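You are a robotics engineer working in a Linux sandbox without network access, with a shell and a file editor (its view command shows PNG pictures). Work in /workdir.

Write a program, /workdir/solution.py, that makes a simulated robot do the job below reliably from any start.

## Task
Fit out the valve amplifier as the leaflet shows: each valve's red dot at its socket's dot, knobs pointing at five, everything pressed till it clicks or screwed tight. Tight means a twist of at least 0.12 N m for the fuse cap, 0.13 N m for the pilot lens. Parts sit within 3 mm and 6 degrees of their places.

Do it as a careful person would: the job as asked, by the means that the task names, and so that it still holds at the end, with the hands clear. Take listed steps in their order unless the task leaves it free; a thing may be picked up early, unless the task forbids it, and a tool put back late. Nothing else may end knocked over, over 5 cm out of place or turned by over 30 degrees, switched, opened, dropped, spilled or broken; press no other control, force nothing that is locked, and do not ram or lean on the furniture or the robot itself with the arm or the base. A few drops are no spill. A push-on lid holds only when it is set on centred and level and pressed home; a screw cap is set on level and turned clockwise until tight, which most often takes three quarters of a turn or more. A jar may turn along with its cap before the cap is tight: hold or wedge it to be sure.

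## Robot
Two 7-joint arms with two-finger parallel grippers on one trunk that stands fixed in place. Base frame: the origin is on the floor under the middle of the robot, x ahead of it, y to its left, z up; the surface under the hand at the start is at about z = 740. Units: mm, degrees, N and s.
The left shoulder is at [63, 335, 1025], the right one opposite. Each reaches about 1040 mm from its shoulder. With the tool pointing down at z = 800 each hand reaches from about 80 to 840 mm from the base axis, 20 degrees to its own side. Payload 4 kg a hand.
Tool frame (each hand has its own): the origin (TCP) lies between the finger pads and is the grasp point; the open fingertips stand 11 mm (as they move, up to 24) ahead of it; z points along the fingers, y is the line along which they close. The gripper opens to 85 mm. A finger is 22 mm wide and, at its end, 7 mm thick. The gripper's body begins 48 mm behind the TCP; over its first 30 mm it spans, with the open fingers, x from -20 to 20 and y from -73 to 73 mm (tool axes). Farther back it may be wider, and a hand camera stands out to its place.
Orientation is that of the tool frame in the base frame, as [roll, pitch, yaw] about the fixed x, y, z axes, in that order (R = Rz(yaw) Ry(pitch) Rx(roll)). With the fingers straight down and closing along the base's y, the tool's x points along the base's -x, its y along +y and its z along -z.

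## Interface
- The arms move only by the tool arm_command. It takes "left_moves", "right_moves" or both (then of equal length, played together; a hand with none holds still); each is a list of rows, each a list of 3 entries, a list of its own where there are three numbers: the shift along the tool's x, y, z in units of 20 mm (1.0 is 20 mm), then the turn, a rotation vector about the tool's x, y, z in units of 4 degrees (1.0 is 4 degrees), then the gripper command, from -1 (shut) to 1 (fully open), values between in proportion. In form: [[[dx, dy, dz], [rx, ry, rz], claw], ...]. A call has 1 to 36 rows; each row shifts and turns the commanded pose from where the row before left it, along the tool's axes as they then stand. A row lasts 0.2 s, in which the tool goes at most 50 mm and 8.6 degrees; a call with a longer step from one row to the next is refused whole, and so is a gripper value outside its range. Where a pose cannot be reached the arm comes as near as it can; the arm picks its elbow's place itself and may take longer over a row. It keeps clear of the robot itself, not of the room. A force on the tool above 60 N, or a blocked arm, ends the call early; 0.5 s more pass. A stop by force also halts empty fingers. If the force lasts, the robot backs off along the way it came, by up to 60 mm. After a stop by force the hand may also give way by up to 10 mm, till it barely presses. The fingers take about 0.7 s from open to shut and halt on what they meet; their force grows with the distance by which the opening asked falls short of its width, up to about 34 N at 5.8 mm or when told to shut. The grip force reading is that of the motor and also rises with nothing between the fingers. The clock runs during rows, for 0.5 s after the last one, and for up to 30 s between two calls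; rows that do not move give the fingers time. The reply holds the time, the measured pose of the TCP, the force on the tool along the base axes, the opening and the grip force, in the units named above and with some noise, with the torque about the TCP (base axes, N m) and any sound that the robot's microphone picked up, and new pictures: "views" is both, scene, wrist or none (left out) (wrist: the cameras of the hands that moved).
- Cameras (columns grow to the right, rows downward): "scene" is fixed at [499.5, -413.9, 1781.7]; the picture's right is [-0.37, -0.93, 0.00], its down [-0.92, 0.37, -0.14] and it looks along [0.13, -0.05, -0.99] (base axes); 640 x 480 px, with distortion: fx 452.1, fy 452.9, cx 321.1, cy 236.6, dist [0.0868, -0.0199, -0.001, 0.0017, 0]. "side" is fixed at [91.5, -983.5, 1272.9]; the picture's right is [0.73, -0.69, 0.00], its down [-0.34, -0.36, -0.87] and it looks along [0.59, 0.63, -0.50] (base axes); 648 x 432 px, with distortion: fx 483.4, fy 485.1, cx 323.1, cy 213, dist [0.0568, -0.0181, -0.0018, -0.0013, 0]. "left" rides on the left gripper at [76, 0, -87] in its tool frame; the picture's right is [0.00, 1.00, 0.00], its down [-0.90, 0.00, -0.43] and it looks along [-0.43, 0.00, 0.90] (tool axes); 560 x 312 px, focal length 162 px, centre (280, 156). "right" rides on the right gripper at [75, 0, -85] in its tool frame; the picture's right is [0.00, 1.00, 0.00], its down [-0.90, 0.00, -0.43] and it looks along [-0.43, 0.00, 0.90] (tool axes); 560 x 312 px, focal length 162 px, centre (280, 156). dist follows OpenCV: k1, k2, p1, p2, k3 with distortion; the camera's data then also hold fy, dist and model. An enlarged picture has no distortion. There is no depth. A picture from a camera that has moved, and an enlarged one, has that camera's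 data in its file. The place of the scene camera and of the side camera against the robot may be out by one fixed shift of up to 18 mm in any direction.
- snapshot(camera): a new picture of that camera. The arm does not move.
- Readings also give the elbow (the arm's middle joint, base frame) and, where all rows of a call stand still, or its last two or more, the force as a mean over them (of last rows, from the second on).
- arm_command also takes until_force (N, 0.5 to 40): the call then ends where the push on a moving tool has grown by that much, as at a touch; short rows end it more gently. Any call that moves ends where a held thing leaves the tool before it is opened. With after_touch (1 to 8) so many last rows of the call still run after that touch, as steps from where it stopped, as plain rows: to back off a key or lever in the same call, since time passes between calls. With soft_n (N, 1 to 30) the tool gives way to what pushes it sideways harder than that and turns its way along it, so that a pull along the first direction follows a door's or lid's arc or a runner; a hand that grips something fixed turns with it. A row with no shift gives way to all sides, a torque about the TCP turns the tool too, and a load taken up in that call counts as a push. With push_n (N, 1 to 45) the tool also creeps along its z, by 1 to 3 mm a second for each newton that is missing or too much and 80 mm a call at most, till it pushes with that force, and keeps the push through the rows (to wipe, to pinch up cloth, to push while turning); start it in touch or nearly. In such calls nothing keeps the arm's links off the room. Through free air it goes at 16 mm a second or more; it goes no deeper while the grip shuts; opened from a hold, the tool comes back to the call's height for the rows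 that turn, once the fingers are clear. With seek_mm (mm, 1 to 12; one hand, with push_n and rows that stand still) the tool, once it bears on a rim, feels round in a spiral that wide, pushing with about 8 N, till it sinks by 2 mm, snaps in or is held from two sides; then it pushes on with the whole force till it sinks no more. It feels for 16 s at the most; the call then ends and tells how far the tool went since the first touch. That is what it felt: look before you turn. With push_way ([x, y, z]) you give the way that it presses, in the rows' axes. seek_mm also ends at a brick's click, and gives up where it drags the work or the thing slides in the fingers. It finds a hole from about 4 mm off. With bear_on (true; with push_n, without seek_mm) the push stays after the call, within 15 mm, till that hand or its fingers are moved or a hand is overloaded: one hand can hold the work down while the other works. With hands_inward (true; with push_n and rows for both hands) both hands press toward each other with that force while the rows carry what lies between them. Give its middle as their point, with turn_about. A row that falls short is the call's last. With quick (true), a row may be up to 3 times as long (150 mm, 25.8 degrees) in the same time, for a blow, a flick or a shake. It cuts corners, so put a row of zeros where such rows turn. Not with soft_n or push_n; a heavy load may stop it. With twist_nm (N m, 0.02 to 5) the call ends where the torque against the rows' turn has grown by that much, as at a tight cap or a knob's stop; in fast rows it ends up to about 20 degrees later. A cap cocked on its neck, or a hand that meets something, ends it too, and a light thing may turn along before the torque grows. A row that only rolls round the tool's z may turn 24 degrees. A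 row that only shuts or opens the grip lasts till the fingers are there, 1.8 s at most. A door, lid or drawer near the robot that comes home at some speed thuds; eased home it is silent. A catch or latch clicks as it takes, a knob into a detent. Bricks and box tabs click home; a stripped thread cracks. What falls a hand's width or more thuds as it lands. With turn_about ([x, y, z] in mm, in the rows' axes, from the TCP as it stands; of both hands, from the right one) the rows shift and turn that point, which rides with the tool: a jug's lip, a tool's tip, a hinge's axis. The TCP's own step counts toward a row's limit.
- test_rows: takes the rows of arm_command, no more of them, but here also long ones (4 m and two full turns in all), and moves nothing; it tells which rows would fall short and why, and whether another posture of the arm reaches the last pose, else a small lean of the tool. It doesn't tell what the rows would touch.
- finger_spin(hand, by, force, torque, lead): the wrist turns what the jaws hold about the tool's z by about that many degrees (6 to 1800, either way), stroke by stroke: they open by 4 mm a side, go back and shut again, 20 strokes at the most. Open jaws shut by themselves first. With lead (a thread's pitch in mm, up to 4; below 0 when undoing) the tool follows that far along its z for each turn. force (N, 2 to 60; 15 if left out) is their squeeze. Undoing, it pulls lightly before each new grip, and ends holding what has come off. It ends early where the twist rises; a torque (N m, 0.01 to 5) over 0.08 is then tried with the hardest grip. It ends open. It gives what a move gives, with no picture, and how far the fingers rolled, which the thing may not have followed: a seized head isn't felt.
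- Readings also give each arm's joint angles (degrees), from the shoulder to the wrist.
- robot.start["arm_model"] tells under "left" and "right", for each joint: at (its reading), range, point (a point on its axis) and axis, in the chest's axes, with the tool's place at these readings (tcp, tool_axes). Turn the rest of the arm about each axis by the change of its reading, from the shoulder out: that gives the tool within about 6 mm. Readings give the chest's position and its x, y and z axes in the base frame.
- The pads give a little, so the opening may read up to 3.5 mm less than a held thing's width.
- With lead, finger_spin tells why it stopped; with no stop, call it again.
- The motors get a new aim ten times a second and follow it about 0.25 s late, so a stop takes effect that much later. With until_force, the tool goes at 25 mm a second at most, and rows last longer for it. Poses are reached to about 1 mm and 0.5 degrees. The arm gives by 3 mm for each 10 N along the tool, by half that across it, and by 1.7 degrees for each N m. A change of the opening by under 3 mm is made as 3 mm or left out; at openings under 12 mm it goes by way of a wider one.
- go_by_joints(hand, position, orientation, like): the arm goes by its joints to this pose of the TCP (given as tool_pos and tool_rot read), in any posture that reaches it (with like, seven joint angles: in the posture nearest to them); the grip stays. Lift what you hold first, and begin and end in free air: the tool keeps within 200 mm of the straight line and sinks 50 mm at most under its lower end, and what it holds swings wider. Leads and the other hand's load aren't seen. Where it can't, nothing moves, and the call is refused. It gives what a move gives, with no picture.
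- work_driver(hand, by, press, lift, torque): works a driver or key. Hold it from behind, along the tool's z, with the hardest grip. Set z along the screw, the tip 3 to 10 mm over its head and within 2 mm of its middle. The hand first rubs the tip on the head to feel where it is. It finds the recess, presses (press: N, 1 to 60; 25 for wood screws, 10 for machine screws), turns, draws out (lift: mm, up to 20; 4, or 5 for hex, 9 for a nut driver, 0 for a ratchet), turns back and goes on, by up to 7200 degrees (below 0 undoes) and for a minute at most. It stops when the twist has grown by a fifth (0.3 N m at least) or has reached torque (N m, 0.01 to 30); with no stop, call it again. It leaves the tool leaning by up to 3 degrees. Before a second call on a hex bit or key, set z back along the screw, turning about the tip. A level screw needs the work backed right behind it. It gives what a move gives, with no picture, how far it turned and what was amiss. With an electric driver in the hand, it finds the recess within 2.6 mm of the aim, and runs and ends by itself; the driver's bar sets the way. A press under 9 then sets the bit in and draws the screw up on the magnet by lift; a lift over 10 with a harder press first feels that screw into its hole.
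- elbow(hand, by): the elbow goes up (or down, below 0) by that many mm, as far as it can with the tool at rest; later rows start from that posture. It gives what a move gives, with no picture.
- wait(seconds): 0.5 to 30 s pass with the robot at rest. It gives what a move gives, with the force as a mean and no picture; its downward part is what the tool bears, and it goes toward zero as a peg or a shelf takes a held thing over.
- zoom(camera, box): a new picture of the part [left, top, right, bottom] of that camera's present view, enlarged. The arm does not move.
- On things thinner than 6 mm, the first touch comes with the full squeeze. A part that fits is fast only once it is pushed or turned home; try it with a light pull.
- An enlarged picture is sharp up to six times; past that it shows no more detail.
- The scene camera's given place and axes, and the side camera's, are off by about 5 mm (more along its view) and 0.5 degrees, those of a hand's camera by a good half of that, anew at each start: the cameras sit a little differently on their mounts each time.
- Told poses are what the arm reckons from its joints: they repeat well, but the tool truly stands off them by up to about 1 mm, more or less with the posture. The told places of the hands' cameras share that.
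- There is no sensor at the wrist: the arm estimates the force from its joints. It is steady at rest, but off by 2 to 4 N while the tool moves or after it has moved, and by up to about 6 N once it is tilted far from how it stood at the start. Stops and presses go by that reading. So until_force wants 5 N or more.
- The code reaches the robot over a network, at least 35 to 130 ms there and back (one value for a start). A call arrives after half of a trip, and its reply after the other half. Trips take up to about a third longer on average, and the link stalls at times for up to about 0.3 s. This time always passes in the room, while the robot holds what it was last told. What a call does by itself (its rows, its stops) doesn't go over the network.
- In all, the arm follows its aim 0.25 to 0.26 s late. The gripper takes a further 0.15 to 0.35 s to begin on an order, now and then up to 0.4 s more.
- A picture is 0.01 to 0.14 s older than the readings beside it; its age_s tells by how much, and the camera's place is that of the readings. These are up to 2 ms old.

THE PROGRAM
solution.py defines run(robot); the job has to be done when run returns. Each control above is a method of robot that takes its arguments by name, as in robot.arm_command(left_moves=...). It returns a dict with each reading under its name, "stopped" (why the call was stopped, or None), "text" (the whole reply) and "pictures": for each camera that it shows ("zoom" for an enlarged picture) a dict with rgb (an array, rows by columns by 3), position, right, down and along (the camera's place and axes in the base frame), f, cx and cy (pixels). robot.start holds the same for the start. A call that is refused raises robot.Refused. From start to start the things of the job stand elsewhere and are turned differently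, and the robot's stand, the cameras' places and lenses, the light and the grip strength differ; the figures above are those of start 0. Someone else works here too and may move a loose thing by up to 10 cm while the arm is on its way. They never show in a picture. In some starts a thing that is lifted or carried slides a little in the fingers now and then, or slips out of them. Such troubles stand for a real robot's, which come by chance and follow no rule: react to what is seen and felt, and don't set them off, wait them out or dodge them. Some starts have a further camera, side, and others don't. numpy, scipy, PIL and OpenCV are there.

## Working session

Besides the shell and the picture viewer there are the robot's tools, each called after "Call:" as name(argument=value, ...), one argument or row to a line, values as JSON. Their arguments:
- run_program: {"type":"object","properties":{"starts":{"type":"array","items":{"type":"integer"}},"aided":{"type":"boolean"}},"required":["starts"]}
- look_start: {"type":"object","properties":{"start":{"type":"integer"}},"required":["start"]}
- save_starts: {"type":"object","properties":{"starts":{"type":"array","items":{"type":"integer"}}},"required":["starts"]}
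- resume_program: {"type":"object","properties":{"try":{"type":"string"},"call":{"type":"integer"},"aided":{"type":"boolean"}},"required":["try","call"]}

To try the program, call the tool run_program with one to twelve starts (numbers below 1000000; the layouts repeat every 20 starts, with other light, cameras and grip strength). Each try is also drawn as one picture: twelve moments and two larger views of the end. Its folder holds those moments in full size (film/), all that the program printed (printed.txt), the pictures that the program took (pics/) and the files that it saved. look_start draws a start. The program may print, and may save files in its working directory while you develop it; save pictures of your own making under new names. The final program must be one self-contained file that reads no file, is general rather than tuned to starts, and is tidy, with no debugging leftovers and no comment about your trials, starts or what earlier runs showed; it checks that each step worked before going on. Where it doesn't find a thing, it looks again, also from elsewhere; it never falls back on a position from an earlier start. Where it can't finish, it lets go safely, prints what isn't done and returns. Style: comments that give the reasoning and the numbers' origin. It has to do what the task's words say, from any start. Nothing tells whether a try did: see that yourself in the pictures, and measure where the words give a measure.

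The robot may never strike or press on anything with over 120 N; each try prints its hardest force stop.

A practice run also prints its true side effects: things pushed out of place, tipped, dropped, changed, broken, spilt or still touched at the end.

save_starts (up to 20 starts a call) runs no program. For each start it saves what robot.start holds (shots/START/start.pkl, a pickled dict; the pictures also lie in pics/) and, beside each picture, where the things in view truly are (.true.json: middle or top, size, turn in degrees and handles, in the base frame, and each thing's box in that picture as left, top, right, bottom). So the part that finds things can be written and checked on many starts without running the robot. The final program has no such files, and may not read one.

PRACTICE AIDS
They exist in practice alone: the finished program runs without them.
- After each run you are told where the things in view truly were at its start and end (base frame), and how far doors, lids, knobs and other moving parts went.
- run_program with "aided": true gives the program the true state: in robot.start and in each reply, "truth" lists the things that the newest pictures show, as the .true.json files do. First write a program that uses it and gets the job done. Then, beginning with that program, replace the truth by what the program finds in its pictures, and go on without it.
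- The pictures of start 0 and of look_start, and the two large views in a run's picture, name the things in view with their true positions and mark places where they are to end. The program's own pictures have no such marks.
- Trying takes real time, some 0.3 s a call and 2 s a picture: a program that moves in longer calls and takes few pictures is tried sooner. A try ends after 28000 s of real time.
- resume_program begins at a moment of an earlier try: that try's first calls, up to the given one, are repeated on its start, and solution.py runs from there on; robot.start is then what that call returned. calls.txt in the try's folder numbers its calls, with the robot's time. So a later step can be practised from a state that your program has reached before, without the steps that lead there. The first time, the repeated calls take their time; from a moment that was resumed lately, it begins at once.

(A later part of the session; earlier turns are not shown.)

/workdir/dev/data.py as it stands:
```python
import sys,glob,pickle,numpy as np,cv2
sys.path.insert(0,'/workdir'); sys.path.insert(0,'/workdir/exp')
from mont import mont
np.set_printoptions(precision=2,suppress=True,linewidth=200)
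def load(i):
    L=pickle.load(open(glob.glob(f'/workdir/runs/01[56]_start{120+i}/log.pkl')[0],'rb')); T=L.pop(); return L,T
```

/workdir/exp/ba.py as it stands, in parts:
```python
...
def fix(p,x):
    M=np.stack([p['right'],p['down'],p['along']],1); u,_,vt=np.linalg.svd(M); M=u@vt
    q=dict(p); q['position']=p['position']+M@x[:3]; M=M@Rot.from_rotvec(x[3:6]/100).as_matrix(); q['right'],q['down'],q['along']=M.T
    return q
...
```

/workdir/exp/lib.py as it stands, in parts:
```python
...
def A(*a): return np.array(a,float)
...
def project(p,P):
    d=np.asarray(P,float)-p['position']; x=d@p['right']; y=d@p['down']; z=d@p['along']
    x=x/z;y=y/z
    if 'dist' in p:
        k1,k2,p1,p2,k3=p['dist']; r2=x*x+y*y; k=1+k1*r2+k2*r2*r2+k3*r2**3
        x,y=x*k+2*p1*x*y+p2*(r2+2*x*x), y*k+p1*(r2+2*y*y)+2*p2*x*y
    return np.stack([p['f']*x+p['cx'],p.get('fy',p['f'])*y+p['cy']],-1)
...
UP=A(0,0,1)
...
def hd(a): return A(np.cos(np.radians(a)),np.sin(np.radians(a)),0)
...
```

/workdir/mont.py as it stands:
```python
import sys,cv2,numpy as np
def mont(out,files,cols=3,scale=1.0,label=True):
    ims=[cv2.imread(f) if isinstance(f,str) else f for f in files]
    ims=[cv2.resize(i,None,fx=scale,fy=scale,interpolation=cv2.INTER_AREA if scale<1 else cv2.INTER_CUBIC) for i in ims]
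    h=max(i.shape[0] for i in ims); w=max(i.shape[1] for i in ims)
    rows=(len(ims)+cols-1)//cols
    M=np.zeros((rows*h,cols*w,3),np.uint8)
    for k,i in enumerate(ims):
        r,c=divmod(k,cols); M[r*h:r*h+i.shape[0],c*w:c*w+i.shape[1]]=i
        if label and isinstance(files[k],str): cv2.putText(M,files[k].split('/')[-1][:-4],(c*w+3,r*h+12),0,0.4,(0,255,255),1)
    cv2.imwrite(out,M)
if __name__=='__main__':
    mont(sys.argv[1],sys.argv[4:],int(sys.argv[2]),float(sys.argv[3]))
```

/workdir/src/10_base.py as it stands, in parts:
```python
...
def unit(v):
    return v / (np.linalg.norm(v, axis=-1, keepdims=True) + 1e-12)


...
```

View /workdir/v/a.png

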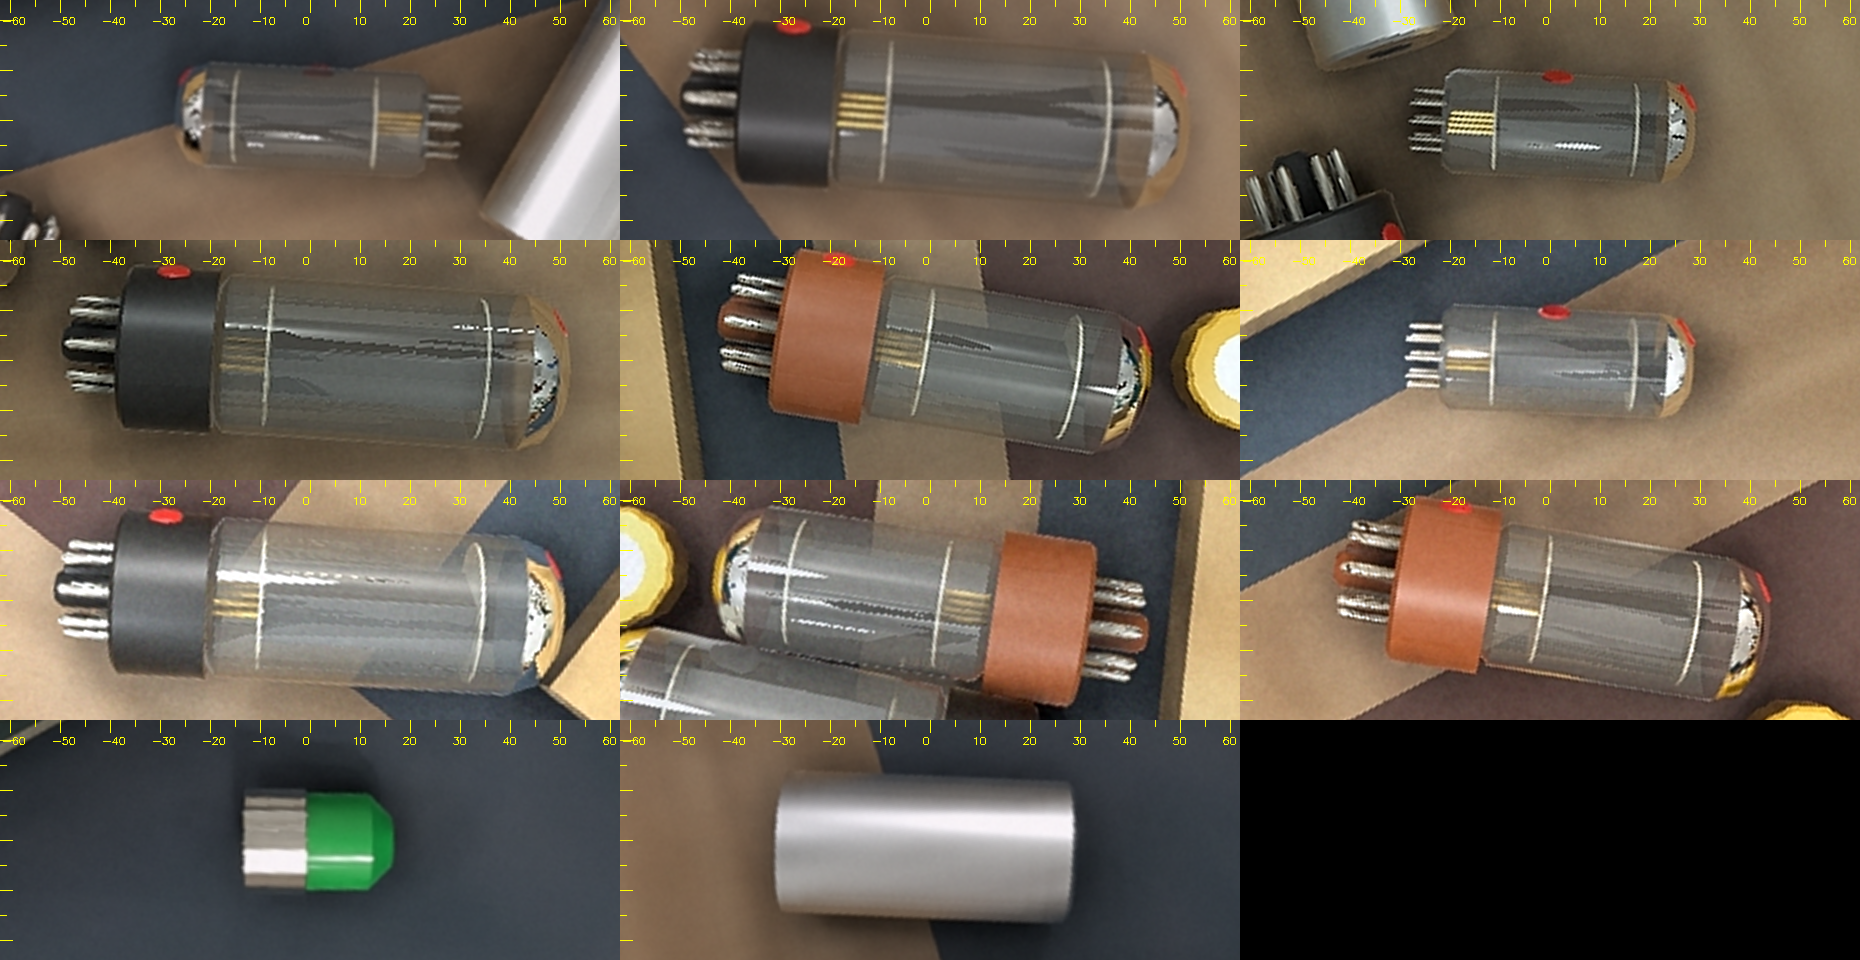

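```bash
cd /workdir/dev && cat > col.py <<'E'
from data import *
from ba import *
cal=pickle.load(open('cal.pkl','rb'))
def samp(P,pts):
    out=[]
    for p in P:
        uv=project(p,pts); ok=(uv[:,0]>2)&(uv[:,0]<557)&(uv[:,1]>2)&(uv[:,1]<309)
        out+=list(cv2.GaussianBlur(p['rgb'],(0,0),1)[uv[ok,1].astype(int),uv[ok,0].astype(int)])
    return np.array(out,float).reshape(-1,3)
def box(x0,x1,y0,y1,z): return np.array([(x,y,z) for x in np.linspace(x0,x1,12) for y in np.linspace(y0,y1,12)])
R={}
for i in range(20):
    L,T=load(i); P=[fix(p,cal[i]) for p in L if p['tag'].startswith('survey')]
    C=[fix(p,cal[i]) for p in L if p['tag'].startswith('close0')]
    ref=np.median(samp(P[4:8],box(655,720,-640,-340,793)),0); print(i,ref,end='; ')
    def add(n,s):
        if len(s):
            s=np.log((s+3)/ref); R.setdefault(n,[]).append(np.c_[s[:,0]-s[:,1],s[:,2]-s[:,1],s.mean(1)])
    med=lambda s: np.median(s,0)[None] if len(s) else s
    add('blue',med(samp(P,box(560,630,-700,-350,740)))); add('blue2',med(samp(P,box(700,830,-780,-700,740))))
    add('wood',samp(P,box(340,365,-800,-400,740))); add('maroon',med(samp(P,box(560,660,-90,50,740))))
    for p in C:
        t=p['thing']; c=A(*t['centre']); n=t['name']; o=np.random.uniform(-1,1,(20,3))*[1,1,0]
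        if 'valve' in n and t['tilt']>60:
            ax=hd(t['yaw']+90); sd=hd(t['yaw']); r=t['size'][0]/2
            for f in (0,.5,.8): add('glass%.1f'%f,samp([p],np.array([c+ax*h+sd*r*f*s for h in (-3,0,3) for s in (-1,1)])))
            if 'pre' not in n:
                e=[med(samp([p],c+ax*s*(t['size'][2]/2-22)+o*4+UP*15)) for s in (1,-1)]
                add(n[:4],max(e,key=lambda e:e[0,0]-e[0,1]) if 'rect' in n else min(e,key=lambda e:e.sum()))
        if 'can' in n: add('can',samp([p],c+o*8))
        if 'cap' in n: add('cap',samp([p],c+o*5+UP*10))
        if 'bulb' in n: add('bulb',samp([p],c+o*2+UP*10))
        if 'pointer' in n: add('knob',samp([p],c+o*5+UP*10))
        if 'glass' in n: add('fuse',samp([p],c+o*1+UP*16)); add('rack',samp([p],np.array([c+hd(a)*9-UP*4 for a in range(0,360,30)])))
        if 'lens' in n: add('lens',med(samp([p],c+o*3)))
    for p in L:
        if p['tag']=='cal0': add('dot',samp([fix(p,cal[i])],A(740-26,-490-32,793.5)[None]))
print()
for n,v in R.items():
    v=np.concatenate(v); print('%-9s'%n,len(v),*[np.percentile(v[:,k],[2,15,50,85,98]) for k in range(3)])
E
python3 col.py
```

```text
0 [178. 167. 142.]; 1 [167.  161.5 142.5]; 2 [185. 172. 137.]; 3 [225.  204.5 170. ]; 4 [186.5 171.  139. ]; 5 [166.5 165.  140.5]; 6 [217. 200. 166.]; 7 [171. 168. 144.]; 8 [223. 214. 183.]; 9 [219. 204. 173.]; 10 [207.5 194.  167. ]; 11 [224. 203. 161.]; 12 [200. 182. 149.]; 13 [227.5 222.  195. ]; 14 [215.  199.  163.5]; 15 [179.  166.  134.5]; 16 [202. 197. 173.]; 17 [213. 194. 157.]; 18 [234.  210.5 168. ]; 19 [175. 168. 136.]; 
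blue      20 [-0.17 -0.17 -0.15 -0.14 -0.14] [0.24 0.25 0.25 0.25 0.26] [-0.94 -0.91 -0.87 -0.79 -0.76]
blue2     20 [-0.17 -0.16 -0.15 -0.15 -0.13] [0.22 0.23 0.25 0.26 0.26] [-1.02 -0.98 -0.94 -0.91 -0.89]
maroon    20 [0.18 0.19 0.2  0.21 0.22] [0.08 0.09 0.1  0.11 0.11] [-0.83 -0.81 -0.76 -0.7  -0.67]
fuse      400 [-0.04 -0.03 -0.02 -0.01  0.08] [-0.06  0.07  0.08  0.09  0.1 ] [-0.31 -0.21 -0.13 -0.05  0.01]
rack      240 [0.13 0.14 0.15 0.17 0.18] [-0.26 -0.24 -0.23 -0.21 -0.2 ] [-0.62 -0.4  -0.24 -0.15 -0.08]
cap       280 [-0.06 -0.06 -0.05 -0.03 -0.02] [0.12 0.14 0.15 0.16 0.16] [-1.13 -1.09 -1.02 -0.93 -0.86]
bulb      400 [-0.1  -0.09 -0.04 -0.03 -0.02] [0.08 0.1  0.12 0.17 0.22] [0.03 0.16 0.26 0.32 0.45]
lens      20 [-1.44 -1.32 -1.25 -1.07 -0.89] [-0.64 -0.61 -0.56 -0.51 -0.41] [-1.07 -0.83 -0.71 -0.53 -0.43]
knob      1200 [-0.03  0.25  0.77  0.85  0.9 ] [0.06 0.08 0.1  0.13 0.17] [-1.32 -0.93 -0.8  -0.23  0.28]
can       1200 [-0.09 -0.07 -0.05 -0.04 -0.02] [0.12 0.14 0.15 0.17 0.2 ] [-0.31 -0.07  0.11  0.26  0.43]
glass0.0  426 [-0.05 -0.05 -0.04 -0.02  0.14] [0.02 0.11 0.13 0.14 0.15] [-0.7  -0.59 -0.48 -0.32 -0.17]
glass0.5  426 [-0.05 -0.04 -0.02  0.01  0.78] [0.05 0.07 0.1  0.12 0.14] [-0.78 -0.66 -0.51 -0.37 -0.12]
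glass0.8  426 [-0.06 -0.02  0.05  0.09  0.79] [-0.05 -0.    0.03  0.1   0.13] [-1.   -0.77 -0.63 -0.48 -0.37]
powe      28 [-0.05 -0.05 -0.04 -0.03 -0.02] [0.12 0.13 0.14 0.15 0.16] [-1.12 -1.01 -0.87 -0.62 -0.6 ]
dot       20 [1.1  1.2  1.24 1.29 1.3 ] [0.02 0.04 0.05 0.06 0.07] [-0.83 -0.76 -0.69 -0.63 -0.58]
rect      11 [0.13 0.28 0.38 0.46 0.48] [-0.26 -0.18 -0.09 -0.03 -0.  ] [-0.52 -0.45 -0.3  -0.27 -0.17]
```

```bash
cd /workdir/dev && cat > grey.py <<'E'
from data import *
from ba import *
cal=pickle.load(open('cal.pkl','rb'))
def ortho(P,z,s=1.0,box=(330,900,-900,-20)):
    xs=np.arange(box[1],box[0],-s); ys=np.arange(box[3],box[2],-s); X,Y=np.meshgrid(xs,ys,indexing='ij')
    W=np.stack([X,Y,X*0+z],-1); out=np.zeros(X.shape+(3,),np.uint8); best=np.full(X.shape,1e9)
    for p in P:
        uv=(project(p,W)-.5).astype(np.float32); ok=(uv[...,0]>0)&(uv[...,0]<559)&(uv[...,1]>0)&(uv[...,1]<311)
        d=np.linalg.norm(W-p['position'],axis=-1); m=ok&(d<best); best[m]=d[m]
        out[m]=cv2.remap(p['rgb'],uv[...,0],uv[...,1],cv2.INTER_LINEAR)[m]
    return out
ims=[]
for i in map(int,sys.argv[1:]):
    L,T=load(i); P=[fix(p,cal[i]) for p in L if p['tag'].startswith('survey')]
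    o=ortho(P,755); ref=np.median(o[180:245,320:620].reshape(-1,3),0)
    s=np.log((cv2.GaussianBlur(o.astype(np.float32),(0,0),1.0)+3)/ref); a=s[...,0]-s[...,1]+.05; b=s[...,2]-s[...,1]-.145
    g=np.exp(-(a*a+b*b)/2/.06**2)
    ims+=[o[:,:,::-1].copy(),cv2.cvtColor((g*255).astype(np.uint8),8)]
mont('/workdir/v/a.png',ims,2)
E
python3 grey.py 9 12 13
```

```text
(no output)
```

View /workdir/v/a.png

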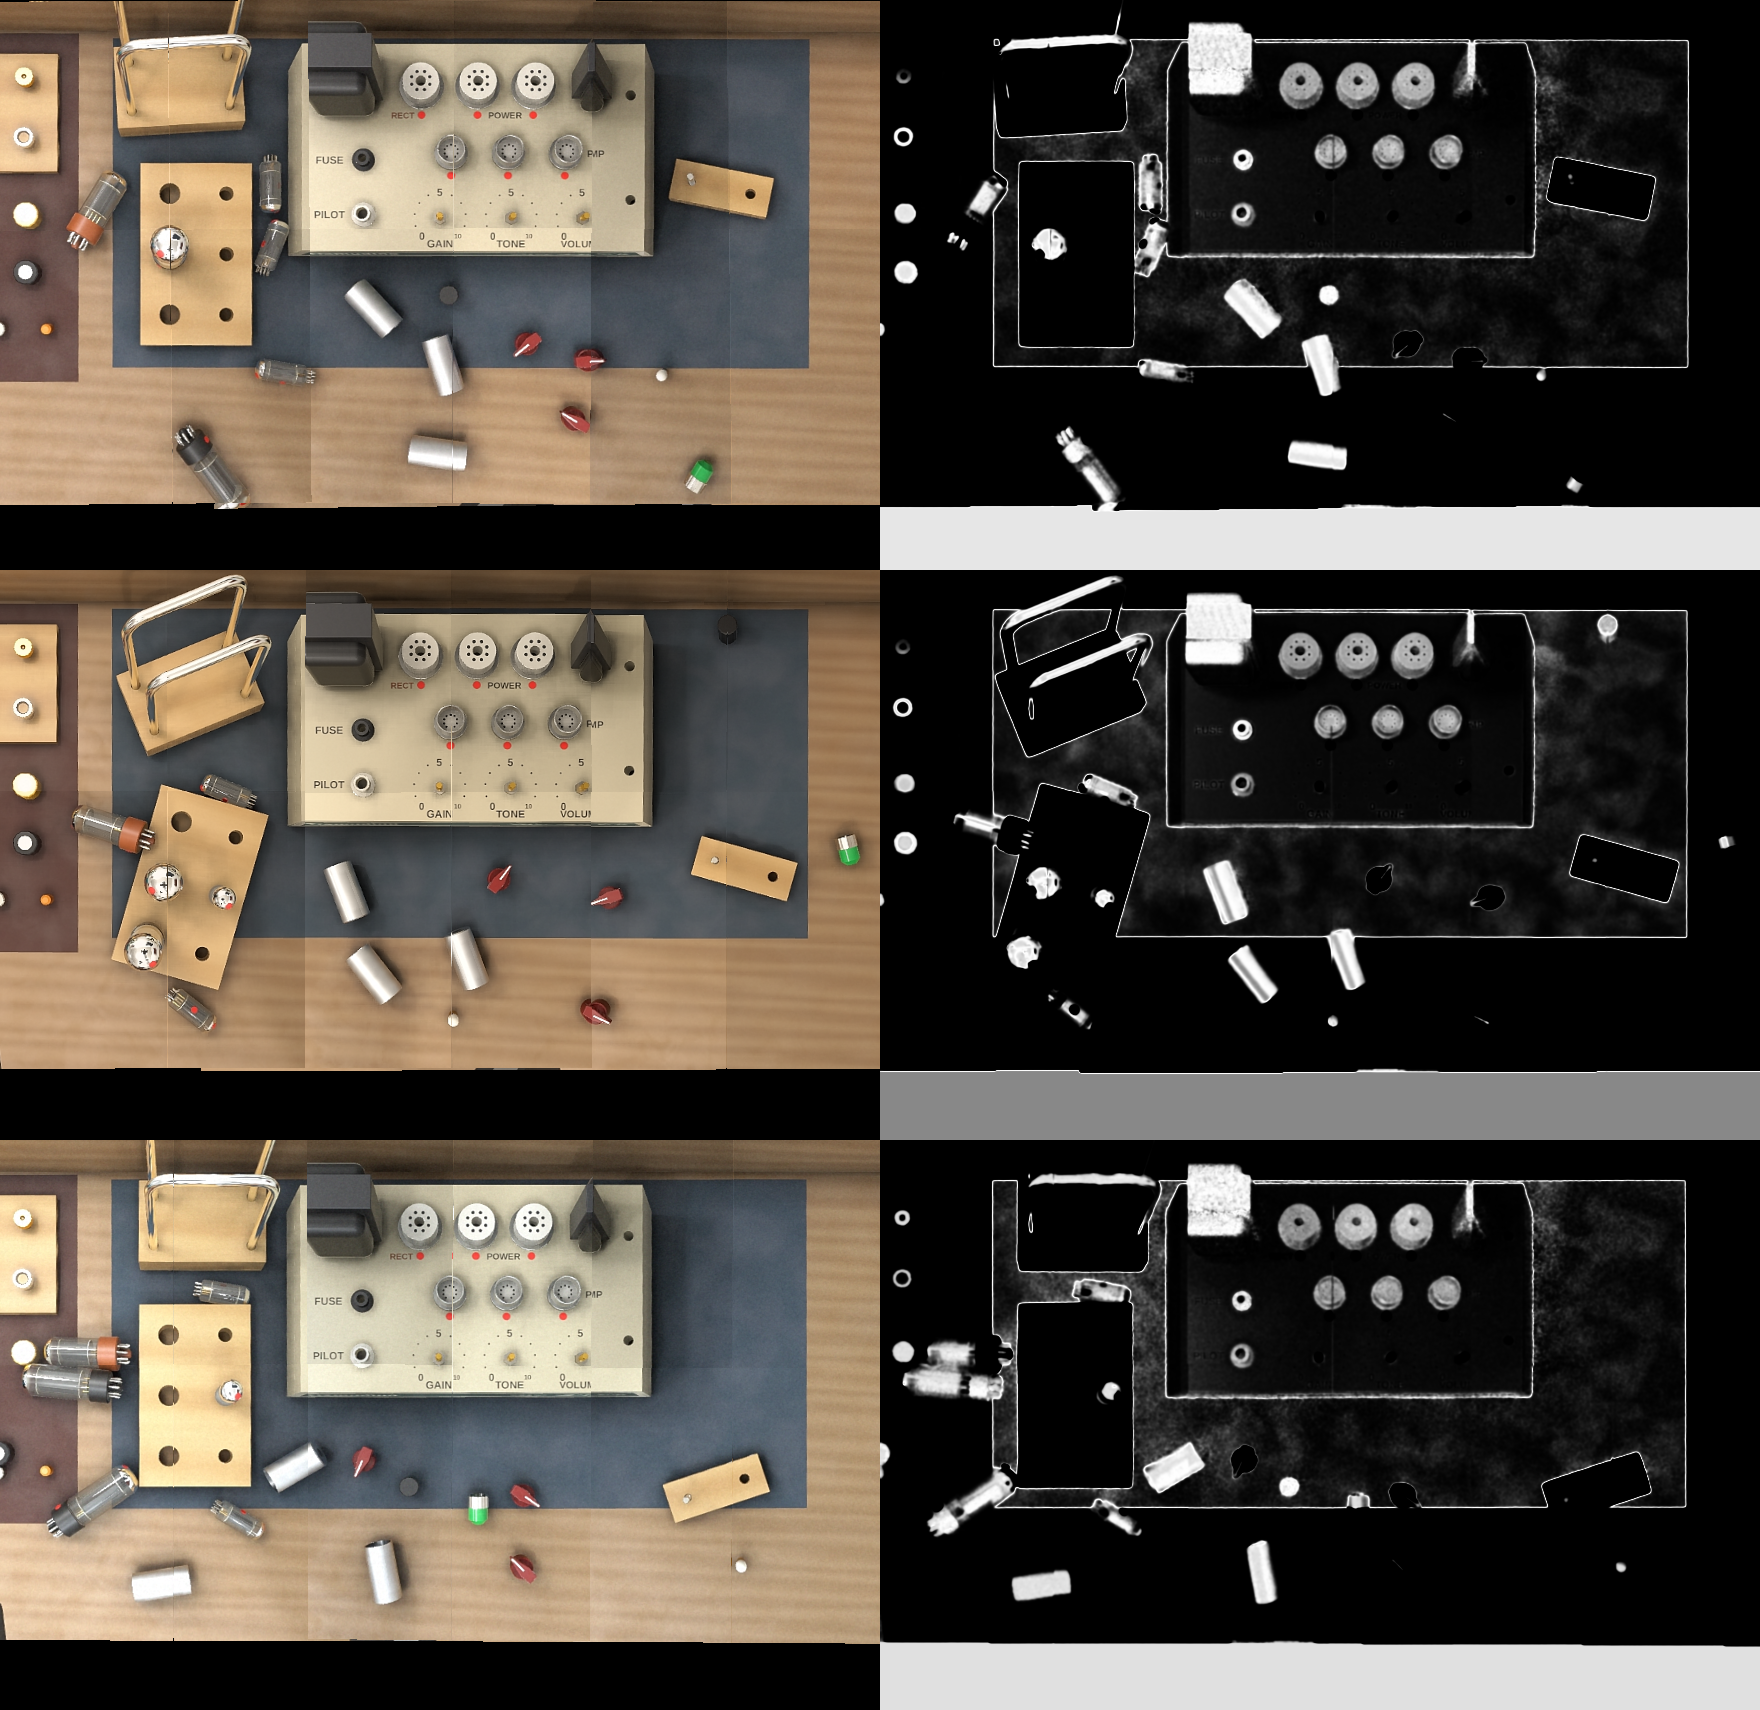

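```bash
cd /workdir/dev && cat > prof2.py <<'E'
from data import *
from ba import *
cal=pickle.load(open('cal.pkl','rb'))
def crop(p,c,ax,side,s=0.15,H=22,W=22,tick=5):
    a=np.arange(-W,W,s); b=np.arange(-H,H,s); Aa,B=np.meshgrid(a,b)
    P=c+Aa[...,None]*ax+B[...,None]*side
    uv=(project(p,P)-.5).astype(np.float32); im=cv2.remap(p['rgb'],uv[...,0],uv[...,1],cv2.INTER_CUBIC)[:,:,::-1].copy()
    for t in range(-200,201,tick):
        x=int((t+W)/s); cv2.line(im,(x,0),(x,12 if t%(2*tick)==0 else 6),(0,255,255),1)
        y=int((t+H)/s); cv2.line(im,(0,y),(12 if t%(2*tick)==0 else 6,y),(0,255,255),1)
        if t%(2*tick)==0: cv2.putText(im,str(t),(x-8,24),0,.35,(0,255,255)); cv2.putText(im,str(t),(14,y+3),0,.35,(0,255,255))
    return im
ims=[]; big=[]
for i in (0,13):
    L,T=load(i); k=0
    for p in L:
        t=p.get('thing'); q=fix(p,cal[i])
        if t and p['tag'].startswith('close0') and 'pointer' in t['name'] and k<1:
            k+=1; ims.append(crop(q,A(*t['centre'][:2],761),hd(t['yaw']+90),hd(t['yaw'])))
    for n in ('pointer','cap','bulb','glass'):
        t=[t for t in T if n in t['name']][0]; c=A(*t['centre']); best=None
        for p in L:
            q=fix(p,cal[i]); u=project(q,c); d=q['position']-c
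            if 30<u[0]<530 and 20<u[1]<290:
                sc=np.hypot(*d[:2])/np.linalg.norm(d)**2*q['f']*np.hypot(*d[:2])/np.linalg.norm(d)
                if best is None or sc>best[0]: best=(sc,q,d)
        ims.append(crop(best[1],c,unit(np.cross(UP,best[2])),-UP)); print(n,t,best[2])
mont('/workdir/v/a.png',ims,5)
L,T=load(0)
g=lambda tag,k=0,i=0:fix([p for p in L if p['tag'].startswith(tag)][k],cal[i])
X,Y=A(1,0,0),A(0,1,0)
big=[crop(g('close0 guard',0),A(829,-179.5,760),-Y,-X,.35,60,90,10),crop(g('close1 guard',0),A(829,-179.5,760),-Y,-X,.35,60,90,10),crop(g('close0 guard',0),A(805,-179.5,880),-Y,-X,.35,60,90,10),
 crop(g('close0 glass'),A(659,-785,756),-Y,-X,.35,60,90,10),crop(g('close1 glass'),A(659,-785,756),-Y,-X,.35,60,90,10),crop(g('survey-190',0),A(805,-179.5,850),-Y,-UP,.35,60,90,10)]
mont('/workdir/v/b.png',big,3)
E
python3 prof2.py
```

```text
pointer {'name': 'pointer knob', 'centre': [519.0, -527.0, 750.0], 'size': [22.0, 32.0, 21.0], 'yaw': 77.0, 'tilt': 0, 'foot_top_z': [740.0, 761.0]} [ 73.27 -61.73 168.82]
cap {'name': 'fuse cap', 'centre': [522.0, -744.0, 750.0], 'size': [20.0, 20.0, 21.0], 'yaw': 67.0, 'tilt': 0, 'foot_top_z': [740.0, 761.0]} [ 72.05  60.89 213.16]
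bulb {'name': 'pilot bulb', 'centre': [451.0, -706.0, 752.0], 'size': [10.0, 10.0, 25.0], 'yaw': -8.0, 'tilt': 0, 'foot_top_z': [740.0, 765.0]} [138.13  -6.52 197.48]
glass {'name': 'glass fuse', 'centre': [659.0, -757.0, 760.0], 'size': [6.0, 6.0, 32.0], 'yaw': -75.0, 'tilt': 0, 'foot_top_z': [744.0, 776.0]} [ -3.19 120.11 189.78]
pointer {'name': 'pointer knob', 'centre': [579.0, -382.0, 750.0], 'size': [22.0, 32.0, 21.0], 'yaw': 66.0, 'tilt': 0, 'foot_top_z': [740.0, 761.0]} [ 68.91 -58.59 166.84]
cap {'name': 'fuse cap', 'centre': [555.0, -429.0, 750.0], 'size': [20.0, 20.0, 21.0], 'yaw': -16.0, 'tilt': 0, 'foot_top_z': [740.0, 761.0]} [ 55.47 114.77 198.9 ]
bulb {'name': 'pilot bulb', 'centre': [475.0, -761.0, 752.0], 'size': [10.0, 10.0, 25.0], 'yaw': 37.0, 'tilt': 0, 'foot_top_z': [740.0, 765.0]} [127.07 292.41 468.53]
glass {'name': 'glass fuse', 'centre': [543.0, -708.0, 760.0], 'size': [6.0, 6.0, 32.0], 'yaw': -72.0, 'tilt': 0, 'foot_top_z': [744.0, 776.0]} [-64.37 -54.66 207.02]
```

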